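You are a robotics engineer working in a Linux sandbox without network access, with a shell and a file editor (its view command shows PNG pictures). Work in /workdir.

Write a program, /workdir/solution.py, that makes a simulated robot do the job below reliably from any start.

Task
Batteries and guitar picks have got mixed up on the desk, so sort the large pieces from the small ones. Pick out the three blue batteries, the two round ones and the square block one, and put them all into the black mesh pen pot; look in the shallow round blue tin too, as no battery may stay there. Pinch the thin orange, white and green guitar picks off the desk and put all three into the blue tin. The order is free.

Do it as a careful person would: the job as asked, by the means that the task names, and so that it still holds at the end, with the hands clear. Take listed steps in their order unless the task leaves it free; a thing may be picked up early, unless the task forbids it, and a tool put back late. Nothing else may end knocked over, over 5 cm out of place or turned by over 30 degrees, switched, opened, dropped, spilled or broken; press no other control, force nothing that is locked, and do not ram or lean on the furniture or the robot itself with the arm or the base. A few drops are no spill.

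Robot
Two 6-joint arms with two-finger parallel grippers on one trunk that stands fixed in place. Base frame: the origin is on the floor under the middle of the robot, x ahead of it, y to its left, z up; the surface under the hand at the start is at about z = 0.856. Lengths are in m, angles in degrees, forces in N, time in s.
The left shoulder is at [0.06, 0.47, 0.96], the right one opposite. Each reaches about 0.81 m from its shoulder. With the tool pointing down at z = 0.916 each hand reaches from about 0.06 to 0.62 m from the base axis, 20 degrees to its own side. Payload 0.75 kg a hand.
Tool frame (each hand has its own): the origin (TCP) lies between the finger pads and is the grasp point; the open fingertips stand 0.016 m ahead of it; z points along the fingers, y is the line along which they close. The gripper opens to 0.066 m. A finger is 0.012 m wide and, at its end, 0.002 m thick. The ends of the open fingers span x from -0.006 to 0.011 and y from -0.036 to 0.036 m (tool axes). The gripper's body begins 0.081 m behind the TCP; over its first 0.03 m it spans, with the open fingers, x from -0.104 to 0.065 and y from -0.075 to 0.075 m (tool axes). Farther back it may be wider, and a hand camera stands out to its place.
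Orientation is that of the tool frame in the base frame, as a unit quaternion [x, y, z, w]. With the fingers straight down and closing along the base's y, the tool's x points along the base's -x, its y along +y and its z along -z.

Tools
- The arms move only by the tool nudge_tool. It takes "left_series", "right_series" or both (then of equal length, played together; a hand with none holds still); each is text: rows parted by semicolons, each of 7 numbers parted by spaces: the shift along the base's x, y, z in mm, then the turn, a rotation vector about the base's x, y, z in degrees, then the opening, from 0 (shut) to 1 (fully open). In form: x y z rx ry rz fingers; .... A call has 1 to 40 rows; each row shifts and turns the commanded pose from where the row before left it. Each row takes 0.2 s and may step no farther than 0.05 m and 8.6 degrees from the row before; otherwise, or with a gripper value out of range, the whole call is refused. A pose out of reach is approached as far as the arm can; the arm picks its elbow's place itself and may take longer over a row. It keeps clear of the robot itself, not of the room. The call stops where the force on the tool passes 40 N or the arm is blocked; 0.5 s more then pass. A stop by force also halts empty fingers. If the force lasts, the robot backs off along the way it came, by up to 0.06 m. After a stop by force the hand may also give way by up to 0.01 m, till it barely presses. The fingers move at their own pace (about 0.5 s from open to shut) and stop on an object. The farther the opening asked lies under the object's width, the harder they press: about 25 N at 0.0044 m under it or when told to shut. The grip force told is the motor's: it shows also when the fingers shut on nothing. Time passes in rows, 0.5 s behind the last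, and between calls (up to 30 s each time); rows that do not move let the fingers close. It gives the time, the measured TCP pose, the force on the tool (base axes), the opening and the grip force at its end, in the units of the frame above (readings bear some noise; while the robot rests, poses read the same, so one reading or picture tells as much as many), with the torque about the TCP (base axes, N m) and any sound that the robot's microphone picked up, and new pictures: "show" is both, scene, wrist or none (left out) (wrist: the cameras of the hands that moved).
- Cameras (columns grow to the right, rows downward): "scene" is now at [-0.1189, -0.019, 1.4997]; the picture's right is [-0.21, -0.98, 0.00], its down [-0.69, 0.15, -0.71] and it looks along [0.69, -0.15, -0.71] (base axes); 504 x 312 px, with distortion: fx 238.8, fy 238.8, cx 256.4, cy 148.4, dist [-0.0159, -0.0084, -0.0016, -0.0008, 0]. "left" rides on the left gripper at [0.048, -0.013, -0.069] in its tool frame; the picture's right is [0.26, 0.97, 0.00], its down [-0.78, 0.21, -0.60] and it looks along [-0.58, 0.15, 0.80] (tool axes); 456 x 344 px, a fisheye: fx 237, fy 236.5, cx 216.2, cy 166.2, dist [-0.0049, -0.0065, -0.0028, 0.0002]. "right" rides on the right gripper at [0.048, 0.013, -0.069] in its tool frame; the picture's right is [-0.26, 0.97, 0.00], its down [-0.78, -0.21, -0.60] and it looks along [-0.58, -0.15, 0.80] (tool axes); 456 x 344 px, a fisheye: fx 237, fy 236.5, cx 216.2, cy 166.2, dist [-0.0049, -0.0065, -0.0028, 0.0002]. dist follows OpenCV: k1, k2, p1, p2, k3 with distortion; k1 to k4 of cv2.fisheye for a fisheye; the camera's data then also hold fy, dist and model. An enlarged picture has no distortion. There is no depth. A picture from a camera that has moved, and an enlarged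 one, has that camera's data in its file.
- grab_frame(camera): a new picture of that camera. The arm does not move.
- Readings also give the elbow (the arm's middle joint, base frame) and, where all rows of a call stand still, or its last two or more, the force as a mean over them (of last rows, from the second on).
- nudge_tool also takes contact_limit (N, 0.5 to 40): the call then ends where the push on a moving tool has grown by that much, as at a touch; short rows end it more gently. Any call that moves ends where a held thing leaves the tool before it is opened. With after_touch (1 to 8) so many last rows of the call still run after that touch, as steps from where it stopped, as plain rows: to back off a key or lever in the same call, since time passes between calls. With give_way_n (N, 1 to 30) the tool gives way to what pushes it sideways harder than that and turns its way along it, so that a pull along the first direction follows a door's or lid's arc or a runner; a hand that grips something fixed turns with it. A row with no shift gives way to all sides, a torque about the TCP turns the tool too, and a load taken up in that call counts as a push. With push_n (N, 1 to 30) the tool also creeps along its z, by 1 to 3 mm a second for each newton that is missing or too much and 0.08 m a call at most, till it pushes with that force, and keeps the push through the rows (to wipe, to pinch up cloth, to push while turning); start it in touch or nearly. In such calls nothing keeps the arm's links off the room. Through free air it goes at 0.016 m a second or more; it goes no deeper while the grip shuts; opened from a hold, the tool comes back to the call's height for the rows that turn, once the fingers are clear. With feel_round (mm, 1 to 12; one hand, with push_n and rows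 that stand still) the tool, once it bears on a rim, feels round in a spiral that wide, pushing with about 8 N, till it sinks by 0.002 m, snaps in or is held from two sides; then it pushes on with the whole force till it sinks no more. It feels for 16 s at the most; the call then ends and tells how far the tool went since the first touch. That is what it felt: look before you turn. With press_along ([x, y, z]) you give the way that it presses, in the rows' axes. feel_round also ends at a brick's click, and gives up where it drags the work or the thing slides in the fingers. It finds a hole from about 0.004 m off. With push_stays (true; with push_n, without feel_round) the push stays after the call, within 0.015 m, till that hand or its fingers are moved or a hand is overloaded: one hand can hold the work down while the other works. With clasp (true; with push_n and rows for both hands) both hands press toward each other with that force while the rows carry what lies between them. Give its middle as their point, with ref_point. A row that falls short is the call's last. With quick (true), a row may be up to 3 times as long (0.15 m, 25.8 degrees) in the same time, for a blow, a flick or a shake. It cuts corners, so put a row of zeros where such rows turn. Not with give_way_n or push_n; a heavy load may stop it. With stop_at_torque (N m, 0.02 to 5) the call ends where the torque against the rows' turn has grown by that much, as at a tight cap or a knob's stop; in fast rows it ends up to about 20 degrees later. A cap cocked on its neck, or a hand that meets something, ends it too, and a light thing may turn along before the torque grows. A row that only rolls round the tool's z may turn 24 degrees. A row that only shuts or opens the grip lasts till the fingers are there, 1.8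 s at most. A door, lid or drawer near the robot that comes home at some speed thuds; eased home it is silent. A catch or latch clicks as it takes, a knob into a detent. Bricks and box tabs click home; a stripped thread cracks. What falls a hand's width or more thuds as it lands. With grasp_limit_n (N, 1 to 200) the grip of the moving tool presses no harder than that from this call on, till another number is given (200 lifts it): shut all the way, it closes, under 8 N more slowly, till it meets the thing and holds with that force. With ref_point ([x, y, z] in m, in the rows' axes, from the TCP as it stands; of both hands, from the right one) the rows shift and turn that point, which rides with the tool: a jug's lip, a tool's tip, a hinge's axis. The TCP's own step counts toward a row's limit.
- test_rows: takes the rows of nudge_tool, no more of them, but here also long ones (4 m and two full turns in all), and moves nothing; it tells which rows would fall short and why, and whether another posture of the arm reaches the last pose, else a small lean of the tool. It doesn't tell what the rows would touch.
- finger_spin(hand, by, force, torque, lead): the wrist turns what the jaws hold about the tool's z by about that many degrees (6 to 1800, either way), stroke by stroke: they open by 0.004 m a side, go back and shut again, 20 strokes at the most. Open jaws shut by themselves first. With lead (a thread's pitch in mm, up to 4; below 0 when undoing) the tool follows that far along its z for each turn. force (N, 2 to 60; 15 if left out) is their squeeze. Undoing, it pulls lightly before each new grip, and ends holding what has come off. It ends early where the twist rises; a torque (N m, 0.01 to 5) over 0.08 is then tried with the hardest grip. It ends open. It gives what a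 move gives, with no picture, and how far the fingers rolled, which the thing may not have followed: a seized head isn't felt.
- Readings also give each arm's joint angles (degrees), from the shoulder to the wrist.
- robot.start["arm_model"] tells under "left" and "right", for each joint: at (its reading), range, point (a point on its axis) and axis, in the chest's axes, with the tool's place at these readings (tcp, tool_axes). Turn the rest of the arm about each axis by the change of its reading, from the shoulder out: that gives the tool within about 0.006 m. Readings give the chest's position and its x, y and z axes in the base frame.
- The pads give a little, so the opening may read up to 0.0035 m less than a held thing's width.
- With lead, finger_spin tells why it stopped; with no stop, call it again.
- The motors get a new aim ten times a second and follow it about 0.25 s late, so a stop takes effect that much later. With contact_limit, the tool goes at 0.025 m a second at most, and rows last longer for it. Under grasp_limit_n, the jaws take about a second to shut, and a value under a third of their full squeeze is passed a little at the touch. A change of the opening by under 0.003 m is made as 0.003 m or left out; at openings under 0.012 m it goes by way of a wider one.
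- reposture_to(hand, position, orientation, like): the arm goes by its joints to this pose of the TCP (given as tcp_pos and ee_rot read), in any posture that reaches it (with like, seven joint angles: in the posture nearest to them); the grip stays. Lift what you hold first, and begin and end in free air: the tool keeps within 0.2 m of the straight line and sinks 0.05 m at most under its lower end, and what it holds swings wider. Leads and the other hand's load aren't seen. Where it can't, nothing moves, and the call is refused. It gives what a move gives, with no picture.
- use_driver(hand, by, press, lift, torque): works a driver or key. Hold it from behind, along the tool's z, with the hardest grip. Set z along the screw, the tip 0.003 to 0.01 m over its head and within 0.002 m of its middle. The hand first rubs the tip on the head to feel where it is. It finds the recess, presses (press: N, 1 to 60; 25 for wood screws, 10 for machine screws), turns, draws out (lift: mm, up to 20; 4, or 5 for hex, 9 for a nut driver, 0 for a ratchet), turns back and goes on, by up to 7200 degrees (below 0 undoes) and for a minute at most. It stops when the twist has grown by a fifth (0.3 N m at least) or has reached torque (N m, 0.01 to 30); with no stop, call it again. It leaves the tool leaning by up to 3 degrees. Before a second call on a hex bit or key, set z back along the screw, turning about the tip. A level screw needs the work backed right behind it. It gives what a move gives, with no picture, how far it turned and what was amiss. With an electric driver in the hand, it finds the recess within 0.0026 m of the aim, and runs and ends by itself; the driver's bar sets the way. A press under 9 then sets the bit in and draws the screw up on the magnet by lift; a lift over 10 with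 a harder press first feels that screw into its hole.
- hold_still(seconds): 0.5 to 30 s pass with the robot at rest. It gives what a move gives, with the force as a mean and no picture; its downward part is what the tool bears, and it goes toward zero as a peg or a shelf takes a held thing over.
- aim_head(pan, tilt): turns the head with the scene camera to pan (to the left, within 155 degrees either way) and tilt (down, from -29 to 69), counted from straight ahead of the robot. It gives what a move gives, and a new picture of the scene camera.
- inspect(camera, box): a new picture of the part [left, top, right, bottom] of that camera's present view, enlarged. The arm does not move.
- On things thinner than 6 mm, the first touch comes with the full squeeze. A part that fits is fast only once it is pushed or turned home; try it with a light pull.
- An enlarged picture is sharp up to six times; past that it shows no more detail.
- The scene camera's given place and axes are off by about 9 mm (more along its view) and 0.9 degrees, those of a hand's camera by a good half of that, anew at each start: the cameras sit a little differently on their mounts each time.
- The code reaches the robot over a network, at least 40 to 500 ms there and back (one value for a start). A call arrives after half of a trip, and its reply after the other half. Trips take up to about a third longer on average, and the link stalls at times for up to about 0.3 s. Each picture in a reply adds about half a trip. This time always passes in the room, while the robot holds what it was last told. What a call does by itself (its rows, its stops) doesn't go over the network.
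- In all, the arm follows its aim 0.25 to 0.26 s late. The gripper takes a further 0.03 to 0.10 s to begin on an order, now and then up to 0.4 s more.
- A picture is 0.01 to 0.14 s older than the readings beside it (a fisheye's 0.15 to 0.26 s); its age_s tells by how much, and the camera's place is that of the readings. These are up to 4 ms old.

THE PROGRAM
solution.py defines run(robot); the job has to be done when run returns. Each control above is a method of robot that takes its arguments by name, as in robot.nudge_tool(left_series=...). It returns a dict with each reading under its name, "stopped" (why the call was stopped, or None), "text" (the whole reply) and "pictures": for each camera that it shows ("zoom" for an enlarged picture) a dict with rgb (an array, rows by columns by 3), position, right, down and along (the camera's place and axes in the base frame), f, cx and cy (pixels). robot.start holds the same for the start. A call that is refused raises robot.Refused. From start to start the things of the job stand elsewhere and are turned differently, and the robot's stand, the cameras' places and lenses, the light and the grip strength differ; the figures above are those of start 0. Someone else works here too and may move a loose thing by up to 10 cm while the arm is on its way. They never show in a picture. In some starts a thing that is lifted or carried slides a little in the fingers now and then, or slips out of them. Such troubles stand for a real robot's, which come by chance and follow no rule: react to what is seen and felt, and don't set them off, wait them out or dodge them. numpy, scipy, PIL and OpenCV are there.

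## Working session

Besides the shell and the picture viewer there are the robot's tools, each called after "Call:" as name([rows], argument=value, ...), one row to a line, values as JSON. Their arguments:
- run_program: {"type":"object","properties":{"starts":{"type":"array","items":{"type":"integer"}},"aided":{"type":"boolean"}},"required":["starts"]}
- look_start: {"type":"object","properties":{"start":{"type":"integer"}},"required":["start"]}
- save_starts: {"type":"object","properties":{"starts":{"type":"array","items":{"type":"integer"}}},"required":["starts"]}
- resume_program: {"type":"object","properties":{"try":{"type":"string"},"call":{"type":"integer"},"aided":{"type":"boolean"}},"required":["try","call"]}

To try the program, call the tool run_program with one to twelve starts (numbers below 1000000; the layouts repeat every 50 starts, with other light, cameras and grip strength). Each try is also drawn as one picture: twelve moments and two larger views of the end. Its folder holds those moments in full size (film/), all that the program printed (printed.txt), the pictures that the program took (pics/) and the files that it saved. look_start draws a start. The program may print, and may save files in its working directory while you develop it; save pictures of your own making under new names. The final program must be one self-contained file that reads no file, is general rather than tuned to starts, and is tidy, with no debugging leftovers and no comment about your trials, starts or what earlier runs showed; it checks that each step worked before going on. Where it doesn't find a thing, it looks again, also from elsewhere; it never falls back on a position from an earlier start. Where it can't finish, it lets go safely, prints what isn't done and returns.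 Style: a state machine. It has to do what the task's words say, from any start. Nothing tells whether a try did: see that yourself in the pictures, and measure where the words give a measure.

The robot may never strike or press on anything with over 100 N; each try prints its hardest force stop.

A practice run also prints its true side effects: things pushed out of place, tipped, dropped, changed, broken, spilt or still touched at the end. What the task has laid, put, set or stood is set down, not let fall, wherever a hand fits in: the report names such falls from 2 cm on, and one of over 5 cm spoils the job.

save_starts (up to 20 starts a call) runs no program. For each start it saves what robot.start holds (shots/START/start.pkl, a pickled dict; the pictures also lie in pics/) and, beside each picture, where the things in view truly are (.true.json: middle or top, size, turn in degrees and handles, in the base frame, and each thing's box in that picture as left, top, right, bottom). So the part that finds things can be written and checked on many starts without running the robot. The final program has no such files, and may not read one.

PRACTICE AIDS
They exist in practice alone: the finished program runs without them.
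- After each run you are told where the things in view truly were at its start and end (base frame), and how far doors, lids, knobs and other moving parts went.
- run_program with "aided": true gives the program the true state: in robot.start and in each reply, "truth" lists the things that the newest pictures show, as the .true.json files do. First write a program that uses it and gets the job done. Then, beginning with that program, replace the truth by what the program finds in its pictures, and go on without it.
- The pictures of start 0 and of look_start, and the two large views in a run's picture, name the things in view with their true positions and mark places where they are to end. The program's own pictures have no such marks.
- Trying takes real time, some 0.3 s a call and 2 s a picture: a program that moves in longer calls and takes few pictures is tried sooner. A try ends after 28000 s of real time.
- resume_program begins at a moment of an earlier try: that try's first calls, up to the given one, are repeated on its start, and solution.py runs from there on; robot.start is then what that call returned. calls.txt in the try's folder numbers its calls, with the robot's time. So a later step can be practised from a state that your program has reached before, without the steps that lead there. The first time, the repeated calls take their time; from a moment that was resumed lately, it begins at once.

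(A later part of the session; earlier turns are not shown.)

View /workdir/dev/m1.png

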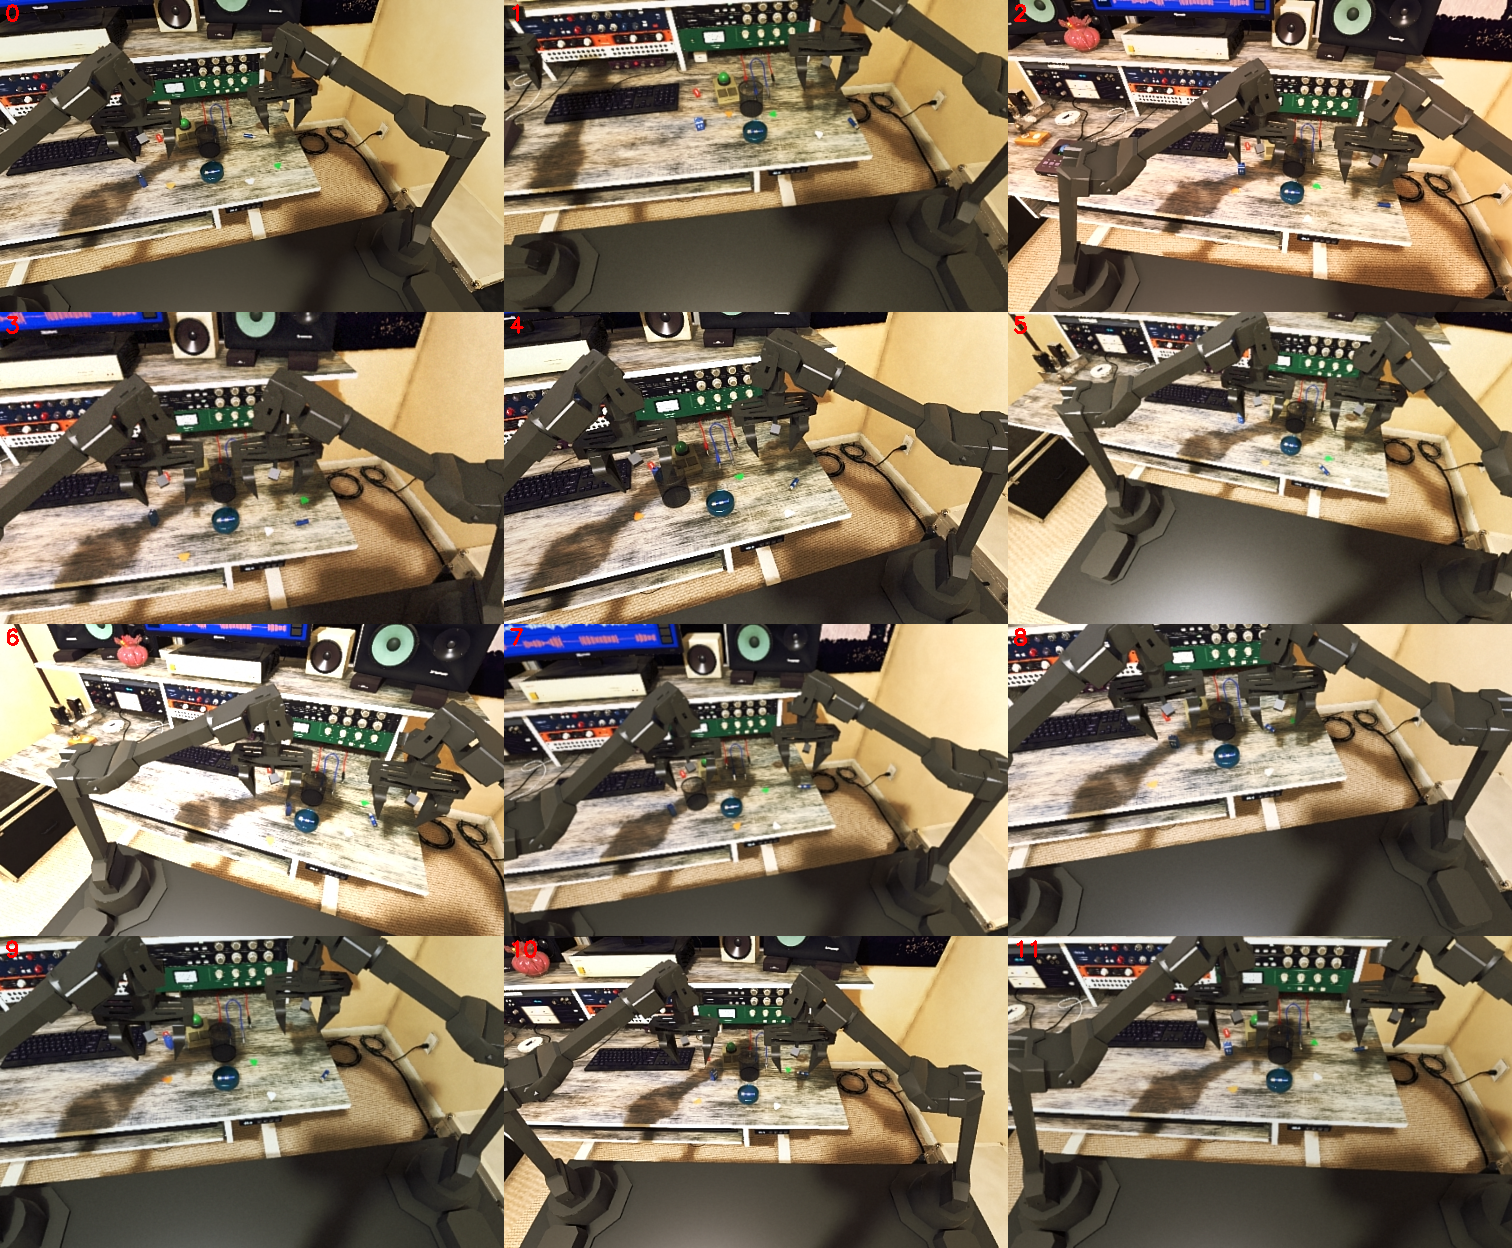

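View /workdir/dev/m2.png

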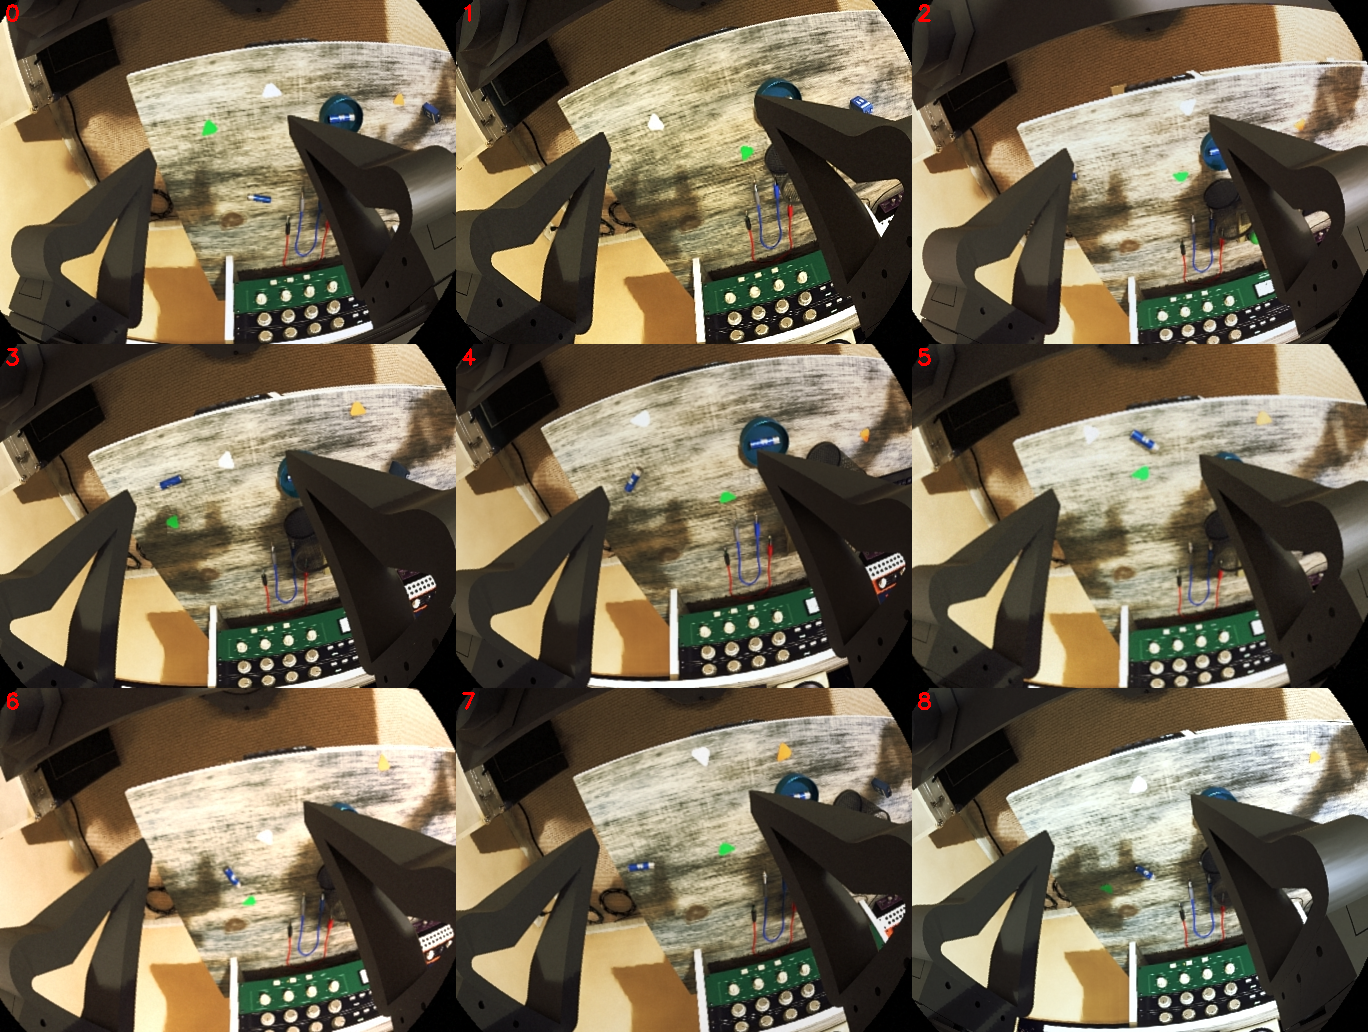

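```bash
cd /workdir; cat > dev/lay.py <<'E'
import json,pickle,numpy as np,cv2
S=900
im=np.full((700,1100,3),255,np.uint8)
def P(x,y): return (int(550-y*1200),int(700-(x-0.2)*1200))
col={'aa battery':(255,0,0),'block battery':(128,0,128),'guitar pick':(0,160,0),'pen pot':(0,0,0),'pick tin':(200,120,0)}
for s in range(30):
    st=pickle.load(open(f'shots/{s}/start.pkl','rb'))
    th={}
    for c in ('scene','left','right'):
        for t in json.load(open(f'shots/{s}/pics/000_{c}.true.json'))['things']:
            th[(t['name'],tuple(t['centre']))]=t
    L=[t for t in th.values() if t['name'] in col]
    tin=[t for t in L if t['name']=='pick tin'][0]; pot=[t for t in L if t['name']=='pen pot'][0]
    out=[]
    for t in L:
        c=np.array(t['centre'])
        r={'pen pot':48,'pick tin':48}.get(t['name'],8)
        cv2.circle(im,P(c[0],c[1]-tin['centre'][1]),r,col[t['name']],1 if r>10 else -1)
        if r<10 and np.linalg.norm(c[:2]-tin['centre'][:2])>0.01:
            out.append('%s %.0f/%.0f'%(t['name'][:2],1000*np.linalg.norm(c[:2]-pot['centre'][:2]),1000*np.linalg.norm(c[:2]-tin['centre'][:2])))
    print(s,len(L),tin['centre'],pot['centre'],st['left_tcp_pos'],out,set(t['tilt'] for t in L), 'f',st['pictures']['right']['f'],st['pictures']['left']['f'],st['pictures']['scene']['f'],st['pictures']['right']['cx'],st['pictures']['right']['cy'])
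for x in np.arange(0.2,0.75,0.1):
    cv2.putText(im,'%.1f'%x,P(x,0.45),0,0.5,(0,0,0)); cv2.line(im,P(x,0.45),P(x,-0.45),(200,200,200))
for y in np.arange(-0.4,0.45,0.1):
    cv2.putText(im,'%.1f'%y,P(0.21,y),0,0.5,(0,0,0)); cv2.line(im,P(0.2,y),P(0.75,y),(200,200,200))
cv2.imwrite('dev/lay.png',im)
E
python3 dev/lay.py
cat > solution.py <<'E'
import numpy as np, cv2, pickle
def run(robot):
    s=robot.start
    print([m for m in dir(robot) if not m.startswith('_')])
    print(s.keys())
    print(s.get('truth'))
    def z(cam,box):
        r=robot.inspect(camera=cam,box=box)
        p=r['pictures']['zoom']
        print({a:(b if a!='rgb' else b.shape) for a,b in p.items()}); print(r['text'])
        return r
    z('scene',[230,60,340,140])
    z('scene',[70,70,210,170])
    z('scene',[120,110,320,210])
    z('scene',[180,120,260,190])
    z('right',[120,60,360,240])
    for g in (0.6,0.3,0.0):
        r=robot.nudge_tool(right_series='0 0 0 0 0 0 %f'%g,left_series='0 0 0 0 0 0 %f'%g,show='both')
        print(r['text'])
    z('scene',[230,60,340,140])
    z('right',[160,80,280,170])
    r=robot.nudge_tool(right_series=';'.join(['0 0 0 0 0 7.5 0']*12),show='both')
    print(r['text'])
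    z('scene',[230,60,340,140])
    r=robot.nudge_tool(right_series=';'.join(['0 0 0 0 0 7.5 0']*12),show='both')
    print(r['text'])
    z('scene',[230,60,340,140])
    print(robot.test_rows(right_series='200 100 -250 0 0 0 1')['text'])
    print(robot.test_rows(right_series='200 100 -250 0 0 0 1'))
E
```

```text
0 8 [0.43, 0.0, 0.867] [0.545, 0.0, 0.905] [0.2697, 0.1058, 1.1403] ['aa 169/229', 'bl 254/226', 'gu 196/143', 'gu 208/132', 'gu 265/235'] {0} f 237.0 237.0 238.8 216.2 166.2
1 8 [0.43, -0.05, 0.867] [0.545, -0.05, 0.905] [0.3971, 0.4696, 1.1367] ['aa 349/329', 'bl 188/181', 'gu 82/127', 'gu 250/206', 'gu 80/113'] {0} f 237.0 237.0 263.6 216.2 166.2
2 8 [0.43, 0.0, 0.867] [0.545, 0.0, 0.905] [0.2765, 0.0889, 1.1398] ['aa 321/296', 'bl 189/198', 'gu 225/186', 'gu 212/104', 'gu 110/96'] {0} f 237.0 237.0 254.0 216.2 166.2
3 8 [0.43, 0.0, 0.867] [0.545, 0.0, 0.905] [0.2758, 0.092, 1.1397] ['aa 269/224', 'bl 222/206', 'gu 240/151', 'gu 203/127', 'gu 255/250'] {0} f 237.0 237.0 278.8 216.2 166.2
4 8 [0.43, -0.05, 0.867] [0.495, 0.071, 0.905] [0.2799, 0.0775, 1.1396] ['aa 351/226', 'bl 107/233', 'gu 115/232', 'gu 337/200', 'gu 199/127'] {0} f 237.0 237.0 284.9 216.2 166.2
5 8 [0.43, 0.05, 0.867] [0.545, 0.05, 0.905] [0.261, 0.1271, 1.1404] ['aa 235/153', 'bl 223/241', 'gu 222/122', 'gu 307/237', 'gu 202/149'] {0} f 237.0 237.0 219.9 216.2 166.2
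6 8 [0.43, 0.05, 0.867] [0.545, 0.05, 0.905] [0.2572, 0.1344, 1.1411] ['aa 212/221', 'bl 116/70', 'gu 241/142', 'gu 173/134', 'gu 191/241'] {0} f 237.0 237.0 247.0 216.2 166.2
7 8 [0.43, 0.0, 0.867] [0.481, 0.124, 0.905] [0.2796, 0.0782, 1.1402] ['aa 419/302', 'bl 93/208', 'gu 188/78', 'gu 306/174', 'gu 262/157'] {0} f 237.0 237.0 224.8 216.2 166.2
8 8 [0.43, 0.0, 0.867] [0.545, 0.0, 0.905] [0.2743, 0.0956, 1.14] ['aa 154/187', 'bl 163/175', 'gu 287/233', 'gu 224/141', 'gu 248/282'] {0} f 237.0 237.0 272.2 216.2 166.2
9 8 [0.43, 0.0, 0.867] [0.545, 0.0, 0.905] [0.2663, 0.1151, 1.1396] ['aa 327/296', 'bl 185/244', 'gu 199/179', 'gu 228/146', 'gu 106/112'] {0} f 237.0 237.0 276.9 216.2 166.2
10 8 [0.43, 0.05, 0.867] [0.545, 0.05, 0.905] [0.3112, 0.1694, 1.1401] ['aa 218/249', 'bl 143/169', 'gu 236/190', 'gu 195/116', 'gu 163/217'] {0} f 237.0 237.0 225.2 216.2 166.2
11 8 [0.43, 0.0, 0.867] [0.545, 0.0, 0.905] [0.2805, 0.0758, 1.1401] ['aa 269/308', 'bl 170/209', 'gu 201/141', 'gu 143/120', 'gu 141/225'] {0} f 237.0 237.0 272.6 216.2 166.2
12 8 [0.43, 0.0, 0.867] [0.545, 0.0, 0.905] [0.2765, 0.0892, 1.1398] ['aa 297/321', 'bl 184/196', 'gu 130/138', 'gu 181/89', 'gu 121/79'] {0} f 237.0 237.0 259.8 216.2 166.2
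13 8 [0.43, 0.0, 0.867] [0.545, 0.0, 0.905] [0.2625, 0.1241, 1.1404] ['aa 325/269', 'bl 190/249', 'gu 267/181', 'gu 202/116', 'gu 141/204'] {0} f 237.0 237.0 232.6 216.2 166.2
14 8 [0.43, 0.0, 0.867] [0.545, 0.0, 0.905] [0.2742, 0.0961, 1.1403] ['aa 266/211', 'bl 142/147', 'gu 228/132', 'gu 256/173', 'gu 96/127'] {0} f 237.0 237.0 219.3 216.2 166.2
15 8 [0.43, 0.0, 0.867] [0.545, 0.0, 0.905] [0.2646, 0.1195, 1.1402] ['aa 260/243', 'bl 203/240', 'gu 226/150', 'gu 238/149', 'gu 122/119'] {0} f 237.0 237.0 252.6 216.2 166.2
16 8 [0.43, 0.0, 0.867] [0.545, 0.0, 0.905] [0.3111, 0.1702, 1.1405] ['aa 200/148', 'bl 257/245', 'gu 237/159', 'gu 176/92', 'gu 113/77'] {0} f 237.0 237.0 225.4 216.2 166.2
17 8 [0.43, 0.0, 0.867] [0.545, 0.0, 0.905] [0.272, 0.102, 1.1397] ['aa 135/185', 'bl 256/267', 'gu 159/94', 'gu 229/229', 'gu 146/75'] {0} f 237.0 237.0 234.6 216.2 166.2
18 8 [0.43, 0.0, 0.867] [0.545, 0.0, 0.905] [0.284, 0.0622, 1.1395] ['aa 183/141', 'bl 161/155', 'gu 183/111', 'gu 265/236', 'gu 246/271'] {0} f 237.0 237.0 281.2 216.2 166.2
19 8 [0.43, 0.0, 0.867] [0.545, 0.0, 0.905] [0.2748, 0.0937, 1.1396] ['aa 129/80', 'bl 118/108', 'gu 176/103', 'gu 155/183', 'gu 213/232'] {0} f 237.0 237.0 218.6 216.2 166.2
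20 8 [0.43, 0.0, 0.867] [0.545, 0.0, 0.905] [0.2785, 0.0839, 1.14] ['aa 187/152', 'bl 215/144', 'gu 227/188', 'gu 219/151', 'gu 137/212'] {0} f 237.0 237.0 252.0 216.2 166.2
21 8 [0.43, 0.0, 0.867] [0.545, 0.0, 0.905] [0.2736, 0.0979, 1.1402] ['aa 180/143', 'bl 233/199', 'gu 193/204', 'gu 232/125', 'gu 188/255'] {0} f 237.0 237.0 284.9 216.2 166.2
22 8 [0.43, 0.0, 0.867] [0.545, 0.0, 0.905] [0.2699, 0.1085, 1.1405] ['aa 226/199', 'bl 122/116', 'gu 224/158', 'gu 232/136', 'gu 136/127'] {0} f 237.0 237.0 232.9 216.2 166.2
23 8 [0.43, 0.0, 0.867] [0.545, 0.0, 0.905] [0.2708, 0.1041, 1.1398] ['aa 219/217', 'bl 250/224', 'gu 197/155', 'gu 278/232', 'gu 96/127'] {0} f 237.0 237.0 237.1 216.2 166.2
24 8 [0.43, -0.05, 0.867] [0.545, -0.05, 0.905] [0.28, 0.077, 1.1397] ['aa 179/148', 'bl 126/93', 'gu 235/193', 'gu 288/256', 'gu 216/149'] {0} f 237.0 237.0 248.4 216.2 166.2
25 8 [0.43, 0.0, 0.867] [0.545, 0.0, 0.905] [0.2805, 0.0772, 1.1393] ['aa 289/210', 'bl 196/149', 'gu 128/109', 'gu 162/174', 'gu 205/129'] {0} f 237.0 237.0 241.0 216.2 166.2
26 8 [0.43, 0.0, 0.867] [0.545, 0.0, 0.905] [0.2676, 0.1126, 1.1405] ['aa 225/188', 'bl 194/115', 'gu 234/207', 'gu 238/156', 'gu 231/269'] {0} f 237.0 237.0 279.9 216.2 166.2
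27 8 [0.43, 0.05, 0.867] [0.545, 0.05, 0.905] [0.2578, 0.1339, 1.1403] ['aa 270/248', 'bl 203/213', 'gu 213/196', 'gu 126/133', 'gu 170/201'] {0} f 237.0 237.0 231.8 216.2 166.2
28 8 [0.43, 0.0, 0.867] [0.545, 0.0, 0.905] [0.2764, 0.09, 1.1393] ['aa 252/180', 'bl 217/140', 'gu 118/92', 'gu 126/116', 'gu 236/218'] {0} f 237.0 237.0 243.4 216.2 166.2
29 8 [0.43, -0.05, 0.867] [0.545, -0.05, 0.905] [0.2817, 0.0724, 1.1397] ['aa 163/218', 'bl 253/246', 'gu 139/145', 'gu 271/241', 'gu 228/230'] {0} f 237.0 237.0 259.1 216.2 166.2
```

View /workdir/dev/lay.png

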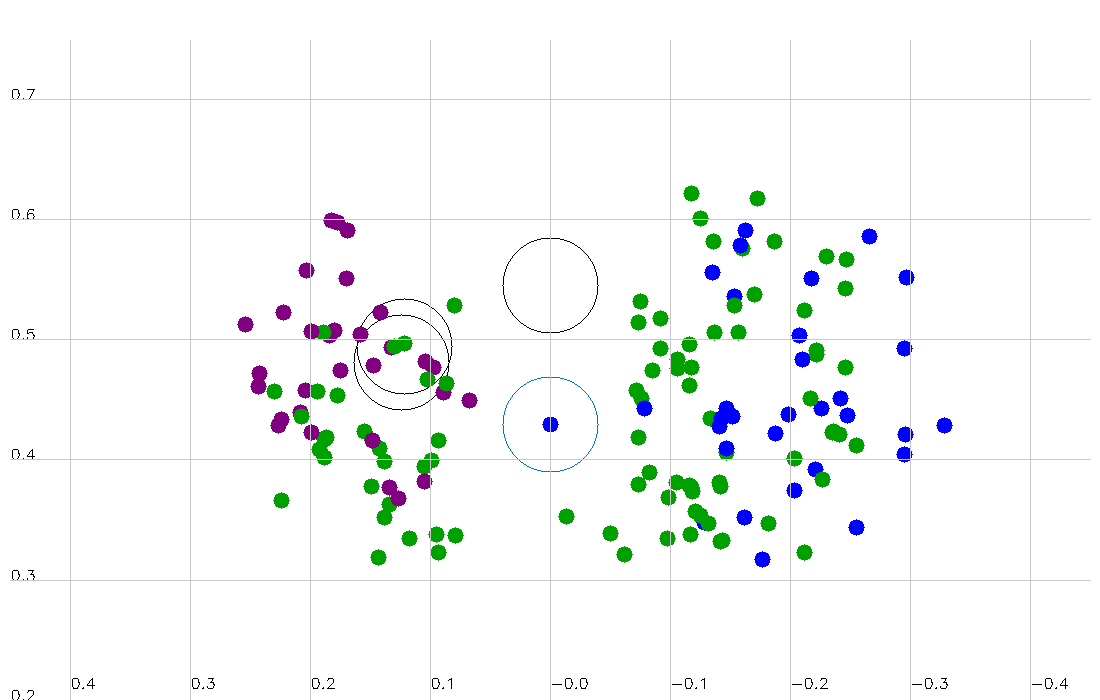

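Call:
run_program(starts=[0], aided=true)

```text
start 0: the program ran to its end; ended at 12 s after 16 calls; force stops 0; side effects: none; picture: runs/003_start0/film.png
truly, at the start (base frame, m): aa battery middle [0.43, 0.0, 0.867], turned -90.0 degrees; pen pot middle [0.545, 0.0, 0.905], turned -90.0 degrees; aa battery middle [0.591, -0.163, 0.863], turned 68.0 degrees; block battery middle [0.429, 0.226, 0.88], turned 32.0 degrees; guitar pick middle [0.41, 0.142, 0.857], turned 144.0 degrees; pick tin middle [0.43, 0.0, 0.867], turned -90.0 degrees; guitar pick middle [0.374, -0.119, 0.857], turned 153.0 degrees; guitar pick middle [0.423, -0.235, 0.857], turned 34.0 degrees; patch cable plug middle [0.613, -0.07, 0.862], turned 180.0 degrees; left click button middle [0.621, 0.097, 0.876], slid to -0.0 (shut 0.0, open 0.001); right click button middle [0.626, 0.061, 0.876], slid to -0.0 (shut 0.0, open 0.001)
truly, at the end (base frame, m): aa battery middle [0.43, 0.0, 0.867], turned -90.0 degrees; pen pot middle [0.545, 0.0, 0.905], turned -90.0 degrees; aa battery middle [0.591, -0.163, 0.863], turned 68.0 degrees; block battery middle [0.429, 0.226, 0.88], turned 32.0 degrees; guitar pick middle [0.41, 0.142, 0.857], turned 144.0 degrees; pick tin middle [0.43, 0.0, 0.867], turned -90.0 degrees; guitar pick middle [0.374, -0.119, 0.857], turned 153.0 degrees; guitar pick middle [0.423, -0.235, 0.857], turned 34.0 degrees; left click button middle [0.621, 0.097, 0.876], slid to -0.0 (shut 0.0, open 0.001); patch cable plug middle [0.613, -0.07, 0.862], turned 180.0 degrees; right click button middle [0.626, 0.061, 0.876], slid to -0.0 (shut 0.0, open 0.001)
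truly, parts that move: left click button slides from 0 (shut) to 1 (open) mm: -0 at the start, -0 to -0 on the way, -0 at the end; right click button slides from 0 (shut) to 1 (open) mm: -0 at the start, -0 to -0 on the way, -0 at the end; number pad comma key slides from 0 (shut) to 3 (open) mm: -0 at the start, -0 to -0 on the way, -0 at the end; desk down button slides from 0 (shut) to 2 (open) mm: -0 at the start, -0 to -0 on the way, -0 at the end; desk up button slides from 0 (shut) to 2 (open) mm: -0 at the start, -0 to -0 on the way, -0 at the end; desk 2 button slides from 0 (shut) to 2 (open) mm: -0 at the start, -0 to -0 on the way, -0 at the end; desk 1 button slides from 0 (shut) to 2 (open) mm: -0 at the start, -0 to -0 on the way, -0 at the end
'cx': 139.8, 'cy': 345.1, 'age_s': 0.04, 'rgb': (313, 504, 3)}
3.89 times; it has an f, cx and cy of its own
right hand would fall short: row 1 (row 1: the arm is stretched; short by 0.008 m and 0.0 degrees; no clear posture reaches the last pose from here; it does with the tool turned by [11.0, -11.0, 0.0] degrees about the base axes)
{'stopped': None, 'text': 'right hand would fall short: row 1 (row 1: the arm is stretched; short by 0.008 m and 0.0 degrees; no clear posture reaches the last pose from here; it does with the tool turned by [11.0, -11.0, 0.0] degrees about the base axes)', 'right hand would fall short': 'row 1 (row 1: the arm is stretched; short by 0.008 m and 0.0 degrees; no clear posture reaches the last pose from here; it does with the tool turned by [11.0, -11.0, 0.0] degrees about the base axes)', 'truth': [{'name': 'aa battery', 'centre': [0.43, 0.0, 0.867], 'size': [0.05, 0.014, 0.015], 'yaw': -90.0, 'tilt': 0, 'foot_top_z': [0.86, 0.874]}, {'name': 'pen pot', 'centre': [0.545, 0.0, 0.905], 'size':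 [0.08, 0.08, 0.098], 'yaw': -90.0, 'tilt': 0, 'foot_top_z': [0.856, 0.954]}, {'name': 'aa battery', 'centre': [0.591, -0.163, 0.863], 'size': [0.05, 0.014, 0.015], 'yaw': 68.0, 'tilt': 0, 'foot_top_z': [0.856, 0.87]}, {'name': 'block battery', 'centre': [0.429, 0.226, 0.88], 'size': [0.026, 0.018, 0.048], 'yaw': 32.0, 'tilt': 0, 'foot_top_z': [0.856, 0.904]}, {'name': 'guitar pick', 'centre': [0.41, 0.142, 0.857], 'size': [0.026, 0.03, 0.001], 'yaw': 144.0, 'tilt': 0, 'foot_top_z': [0.856, 0.857]}, {'name': 'pick tin', 'centre': [0.43, 0.0, 0.867], 'size': [0.08, 0.08, 0.022], 'yaw': -90.0, 'tilt': 0, 'foot_top_z': [0.856, 0.878]}, {'name': 'guitar pick', 'centre': [0.374, -0.119, 0.857], 'size': [0.026, 0.03, 0.001], 'yaw': 153.0, 'tilt': 0, 'foot_top_z': [0.856, 0.857]}, {'name': 'guitar pick', 'centre': [0.423, -0.235, 0.857], 'size': [0.026, 0.03, 0.001], 'yaw': 34.0, 'tilt': 0, 'foot_top_z': [0.856, 0.857]}, {'name': 'left click button', 'centre': [0.621, 0.097, 0.876], 'handles': [[0.621, 0.097, 0.879]], 'moves': 'slides', 'axis': [0.0, 0.0, -1.0], 'now': -0.0, 'shut_open': [0.0, 0.001]}, {'name': 'patch cable plug', 'centre': [0.613, -0.07, 0.862], 'size': [0.07, 0.012, 0.012], 'yaw': 180.0, 'tilt': 0, 'foot_top_z': [0.856, 0.868]}, {'name': 'right click button', 'centre': [0.626, 0.061, 0.876], 'handles': [[0.626, 0.061, 0.879]], 'moves': 'slides', 'axis': [0.0, 0.0, -1.0], 'now': -0.0, 'shut_open': [0.0, 0.001]}], 'pictures': {}}
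```

```bash
cd /workdir; ls runs/003_start0 runs/003_start0/*/; cat runs/003_start0/calls.txt; cut -c1-420 runs/003_start0/printed.txt | head -150
```

```text
runs/003_start0:
calls.txt
film
film.png
pics
printed.txt
solution.py

runs/003_start0/film/:
00_0s.png
01_2s.png
02_2s.png
03_3s.png
04_3s.png
05_5s.png
06_5s.png
07_8s.png
08_8s.png
09_12s.png
10_12s.png
11_12s.png

runs/003_start0/pics/:
000_left.json
000_left.png
000_right.json
000_right.png
000_scene.json
000_scene.png
001_zoom.json
001_zoom.png
002_zoom.json
002_zoom.png
003_zoom.json
003_zoom.png
004_zoom.json
004_zoom.png
005_zoom.json
005_zoom.png
006_left.json
006_left.png
006_right.json
006_right.png
006_scene.json
006_scene.png
007_left.json
007_left.png
007_right.json
007_right.png
007_scene.json
007_scene.png
008_left.json
008_left.png
008_right.json
008_right.png
008_scene.json
008_scene.png
009_zoom.json
009_zoom.png
010_zoom.json
010_zoom.png
011_right.json
011_right.png
011_scene.json
011_scene.png
012_zoom.json
012_zoom.png
013_right.json
013_right.png
013_scene.json
013_scene.png
014_zoom.json
014_zoom.png
1 0.1 s inspect
2 0.3 s inspect
3 0.5 s inspect
4 0.7 s inspect
5 0.9 s inspect
6 2.0 s nudge_tool
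7 3.3 s nudge_tool
8 4.6 s nudge_tool
9 4.9 s inspect
10 5.1 s inspect
11 8.2 s nudge_tool
12 8.5 s inspect
13 11.7 s nudge_tool
14 12.1 s inspect
15 12.3 s test_rows
16 12.4 s test_rows
['Refused', 'start']
dict_keys(['stopped', 'text', 'time', 'left_tcp_pos', 'left_ee_rot', 'left_force', 'left_ft_torque', 'left_gripper_width', 'left_gripper_force', 'left_joint angles', 'left_elbow', 'right_tcp_pos', 'right_ee_rot', 'right_force', 'right_ft_torque', 'right_gripper_width', 'right_gripper_force', 'right_joint angles', 'right_elbow', 'chest position', 'chest axes', 'head pan, tilt', 'truth', 'pictures', 'arm_model'])
[{'name': 'aa battery', 'centre': [0.43, 0.0, 0.867], 'size': [0.05, 0.014, 0.015], 'yaw': -90.0, 'tilt': 0, 'foot_top_z': [0.86, 0.874]}, {'name': 'pen pot', 'centre': [0.545, 0.0, 0.905], 'size': [0.08, 0.08, 0.098], 'yaw': -90.0, 'tilt': 0, 'foot_top_z': [0.856, 0.954]}, {'name': 'aa battery', 'centre': [0.591, -0.163, 0.863], 'size': [0.05, 0.014, 0.015], 'yaw': 68.0, 'tilt': 0, 'foot_top_z': [0.856, 0.87]}, {'na
{'position': array([-0.1189, -0.019 ,  1.4997]), 'right': array([-0.2108, -0.9775,  0.    ]), 'down': array([-0.6931,  0.1495, -0.7051]), 'along': array([ 0.6893, -0.1487, -0.7091]), 'f': 929.8, 'cx': 139.8, 'cy': 345.1, 'age_s': 0.029, 'rgb': (313, 504, 3)}
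3.89 times; it has an f, cx and cy of its own
{'position': array([-0.1189, -0.019 ,  1.4997]), 'right': array([-0.2108, -0.9775,  0.    ]), 'down': array([-0.6931,  0.1495, -0.7051]), 'along': array([ 0.6893, -0.1487, -0.7091]), 'f': 736.5, 'cx': 614.6, 'cy': 244.2, 'age_s': 0.049, 'rgb': (313, 504, 3)}
3.08 times; it has an f, cx and cy of its own
{'position': array([-0.1189, -0.019 ,  1.4997]), 'right': array([-0.2108, -0.9775,  0.    ]), 'down': array([-0.6931,  0.1495, -0.7051]), 'along': array([ 0.6893, -0.1487, -0.7091]), 'f': 598.3, 'cx': 344.0, 'cy': 126.5, 'age_s': 0.026, 'rgb': (313, 504, 3)}
2.51 times; it has an f, cx and cy of its own
{'position': array([-0.1189, -0.019 ,  1.4997]), 'right': array([-0.2108, -0.9775,  0.    ]), 'down': array([-0.6931,  0.1495, -0.7051]), 'along': array([ 0.6893, -0.1487, -0.7091]), 'f': 1064.6, 'cx': 414.4, 'cy': 126.3, 'age_s': 0.036, 'rgb': (313, 504, 3)}
4.46 times; it has an f, cx and cy of its own
{'position': array([ 0.2586, -0.166 ,  1.2101]), 'right': array([ 0.2563,  0.9666, -0.0059]), 'down': array([ 0.7769, -0.2023,  0.5962]), 'along': array([ 0.575 , -0.1573, -0.8028]), 'f': 371.4, 'cx': 172.7, 'cy': 263.2, 'age_s': 0.173, 'rgb': (456, 456, 3)}
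1.57 times; it has an f, cx and cy of its own
time: 2.0
left_tcp_pos: [0.2701, 0.1051, 1.1389]
left_ee_rot: [0.001, 1.0, 0.004, -0.003]
left_force: [3.4, -5.6, 5.9]
left_mean force: [6.33, -10.65, 10.2]
left_ft_torque: [0.11, 0.13, 0.01]
left_gripper_width: 0.04
left_gripper_force: 0.0
left_joint angles: [60.0, 16.7, 0.0, 52.1, 0.1, 111.8, 59.9]
left_elbow: [0.1319, 0.346, 1.2301]
right_tcp_pos: [0.3054, -0.179, 1.141]
right_ee_rot: [0.0, 1.0, -0.003, -0.002]
right_force: [2.2, 2.8, 2.7]
right_mean force: [2.13, 2.69, 2.94]
right_ft_torque: [-0.09, -0.01, 0.03]
right_gripper_width: 0.04
right_gripper_force: 0.0
right_joint angles: [49.9, 7.1, 0.0, 65.3, -0.1, 108.0, 49.8]
right_elbow: [0.122, -0.3959, 1.2501]
left joints allow a turn about the tool's z of: [230.0, -110.0]
right joints allow a turn about the tool's z of: [120.0, -220.0]
chest position: [0.0001, 0.0001, 0.96]
chest axes: [[1.0, 0.0, 0.0], [0.0, 1.0, 0.0], [0.0, 0.0, 1.0]]
head pan, tilt: [-12.2, 45.2]
time: 3.3
left_tcp_pos: [0.2693, 0.1051, 1.139]
left_ee_rot: [0.002, 1.0, 0.003, -0.005]
left_force: [-5.1, 7.2, -8.2]
left_mean force: [-1.62, 2.15, -3.7]
left_ft_torque: [-0.32, -0.26, 0.03]
left_gripper_width: 0.02
left_gripper_force: 0.1
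left_joint angles: [60.0, 16.7, 0.0, 52.1, 0.4, 111.9, 59.9]
left_elbow: [0.1319, 0.346, 1.2301]
right_tcp_pos: [0.3054, -0.179, 1.141]
right_ee_rot: [0.0, 1.0, -0.003, -0.002]
right_force: [-1.4, -3.3, -3.9]
right_mean force: [-0.57, -1.23, -1.27]
right_ft_torque: [0.01, -0.05, 0.0]
right_gripper_width: 0.02
right_gripper_force: 0.0
right_joint angles: [49.9, 7.1, 0.0, 65.3, -0.1, 108.0, 49.8]
right_elbow: [0.122, -0.3959, 1.2501]
left joints allow a turn about the tool's z of: [230.0, -110.0]
right joints allow a turn about the tool's z of: [120.0, -220.0]
chest position: [0.0001, 0.0001, 0.96]
chest axes: [[1.0, 0.0, 0.0], [0.0, 1.0, 0.0], [0.0, 0.0, 1.0]]
head pan, tilt: [-12.2, 45.2]
time: 4.6
left_tcp_pos: [0.27, 0.1061, 1.139]
left_ee_rot: [0.001, 1.0, 0.006, -0.003]
left_force: [-4.6, 7.0, -8.0]
left_mean force: [-4.44, 7.06, -8.07]
left_ft_torque: [-0.41, -0.13, 0.01]
left_gripper_width: 0.0
left_gripper_force: 19.9
left_joint angles: [60.0, 16.7, 0.0, 52.0, 0.1, 112.0, 59.9]
left_elbow: [0.1319, 0.346, 1.2301]
right_tcp_pos: [0.3053, -0.179, 1.141]
right_ee_rot: [0.0, 1.0, -0.003, -0.002]
right_force: [1.1, 2.6, 2.9]
right_mean force: [1.04, 1.41, 0.99]
right_ft_torque: [-0.06, 0.01, -0.01]
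right_gripper_width: 0.0
right_gripper_force: 19.8
right_joint angles: [49.9, 7.1, 0.0, 65.3, -0.1, 108.0, 49.8]
right_elbow: [0.122, -0.3959, 1.2501]
left joints allow a turn about the tool's z of: [230.0, -110.0]
right joints allow a turn about the tool's z of: [120.0, -220.0]
chest position: [0.0001, 0.0001, 0.96]
chest axes: [[1.0, 0.0, 0.0], [0.0, 1.0, 0.0], [0.0, 0.0, 1.0]]
head pan, tilt: [-12.2, 45.2]
{'position': array([-0.1189, -0.019 ,  1.4997]), 'right': array([-0.2108, -0.9775,  0.    ]), 'down': array([-0.6931,  0.1495, -0.7051]), 'along': array([ 0.6893, -0.1487, -0.7091]), 'f': 929.8, 'cx': 139.8, 'cy': 345.1, 'age_s': 0.045, 'rgb': (313, 504, 3)}
3.89 times; it has an f, cx and cy of its own
{'position': array([ 0.2586, -0.166 ,  1.2101]), 'right': array([ 0.2563,  0.9666, -0.0059]), 'down': array([ 0.777 , -0.2023,  0.5961]), 'along': array([ 0.5749, -0.1573, -0.8029]), 'f': 839.3, 'cx': 212.7, 'cy': 385.5, 'age_s': 0.182, 'rgb': (456, 456, 3)}
3.54 times; it has an f, cx and cy of its own
time: 8.2
left_tcp_pos: [0.27, 0.1061, 1.1395]
left_ee_rot: [0.001, 1.0, 0.005, -0.003]
left_force: [-2.9, 4.5, -6.5]
left_ft_torque: [-0.31, -0.13, 0.04]
left_gripper_width: 0.0
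left_gripper_force: 19.4
left_joint angles: [60.0, 16.7, 0.0, 51.9, 0.0, 112.1, 59.9]
left_elbow: [0.1319, 0.346, 1.2301]
right_tcp_pos: [0.3047, -0.1807, 1.1423]
right_ee_rot: [-0.703, 0.711, 0.004, -0.008]
right_force: [-9.3, -11.4, -13.5]
right_ft_torque: [0.39, -0.2, -0.01]
right_gripper_width: 0.0
right_gripper_force: 19.2
right_joint angles: [49.6, 7.1, 0.0, 65.1, 0.5, 108.6, -39.6]
right_elbow: [0.1221, -0.3969, 1.2501]
right joints allow a turn about the tool's z of: [210.0, -130.0]
chest position: [0.0001, 0.0001, 0.96]
chest axes: [[1.0, 0.0, 0.0], [0.0, 1.0, 0.0], [0.0, 0.0, 1.0]]
head pan, tilt: [-12.2, 45.2]
{'position': array([-0.1189, -0.019 ,  1.4997]), 'right': array([-0.2108, -0.9775,  0.    ]), 'down': array([-0.6931,  0.1495, -0.7051]), 'along': array([ 0.6893, -0.1487, -0.7091]), 'f': 929.8, 'cx': 139.8, 'cy': 345.1, 'age_s': 0.054, 'rgb': (313, 504, 3)}
3.89 times; it has an f, cx and cy of its own
time: 11.7
left_tcp_pos: [0.2698, 0.106, 1.1397]
left_ee_rot: [0.001, 1.0, 0.005, -0.003]
left_force: [-2.0, 3.2, -5.0]
left_ft_torque: [-0.26, -0.07, 0.01]
left_gripper_width: 0.0
left_gripper_force: 19.4
left_joint angles: [60.0, 16.7, 0.0, 51.9, 0.0, 112.1, 59.9]
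left_elbow: [0.1319, 0.346, 1.2301]
right_tcp_pos: [0.3046, -0.1809, 1.144]
right_ee_rot: [1.0, -0.004, -0.008, 0.01]
right_force: [-9.1, -12.5, -10.2]
right_ft_torque: [0.19, -0.08, 0.0]
right_gripper_width: 0.0
right_gripper_force: 19.9
right_joint angles: [49.8, 7.6, 0.0, 64.1, -0.1, 109.7, -129.9]
right_elbow: [0.1241, -0.394, 1.249]
right joints allow a turn about the tool's z of: [300.0, -40.0]
chest position: [0.0001, 0.0001, 0.96]
chest axes: [[1.0, 0.0, 0.0], [0.0, 1.0, 0.0], [0.0, 0.0, 1.0]]
head pan, tilt: [-12.2, 45.2]
{'position': array([-0.1189, -0.019 ,  1.4997]), 'right': array([-0.2108, -0.9775,  0.    ]), 'down': array([-0.6931,  0.1495, -0.7051]), 'along': array([ 0.6893, -0.1487, -0.7091]), 'f': 929.8, 'cx': 139.8, 'cy': 345.1, 'age_s': 0.04, 'rgb': (313, 504, 3)}
3.89 times; it has an f, cx and cy of its own
right hand would fall short: row 1 (row 1: the arm is stretched; short by 0.008 m and 0.0 degrees; no clear posture reaches the last pose from here; it does with the tool turned by [11.0, -11.0, 0.0] degrees about the base axes)
{'stopped': None, 'text': 'right hand would fall short: row 1 (row 1: the arm is stretched; short by 0.008 m and 0.0 degrees; no clear posture reaches the last pose from here; it does with the tool turned by [11.0, -11.0, 0.0] degrees about the base axes)', 'right hand would fall short': 'row 1 (row 1: the arm is stretched; short by 0.008 m and 0.0 degrees; no clear posture reaches the last pose from here; it does wi
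```

View /workdir/runs/003_start0/film.png

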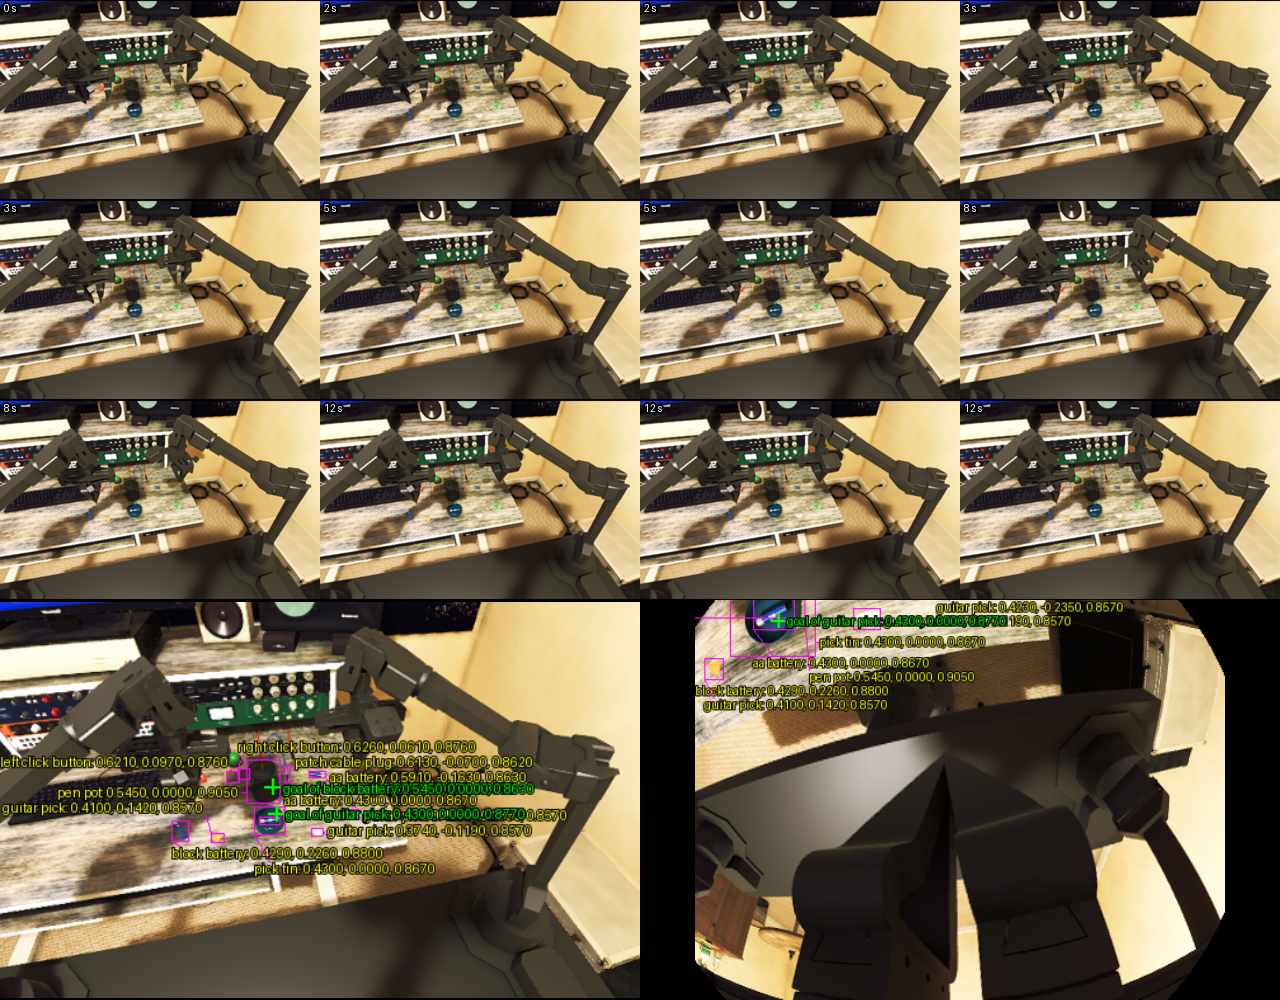

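```bash
cd /workdir; cat > dev/tile.py <<'E'
import sys,numpy as np,cv2,os,glob
out=sys.argv[1]; n=int(sys.argv[2]); sc=float(sys.argv[3]); fs=sys.argv[4:]
ims=[cv2.imread(f) for f in fs]
H=max(i.shape[0] for i in ims); W=max(i.shape[1] for i in ims)
T=[]
for f,i in zip(fs,ims):
    t=np.zeros((H,W,3),np.uint8); t[:i.shape[0],:i.shape[1]]=i
    t=cv2.resize(t,None,fx=sc,fy=sc,interpolation=cv2.INTER_CUBIC if sc>1 else cv2.INTER_AREA)
    cv2.putText(t,os.path.basename(f)[:-4],(3,14),0,0.5,(0,0,255),1); T.append(t)
while len(T)%n: T.append(T[0]*0)
cv2.imwrite(out,np.vstack([np.hstack(T[i:i+n]) for i in range(0,len(T),n)]))
E
p=runs/003_start0/pics; python3 dev/tile.py dev/t.png 3 1.2 $p/001_zoom.png $p/002_zoom.png $p/003_zoom.png $p/004_zoom.png $p/009_zoom.png $p/012_zoom.png $p/014_zoom.png;  python3 dev/tile.py dev/t2.png 4 1 $p/005_zoom.png $p/010_zoom.png $p/006_right.png $p/007_right.png $p/008_right.png $p/006_left.png $p/007_left.png $p/008_left.png
```

```text
(no output)
```

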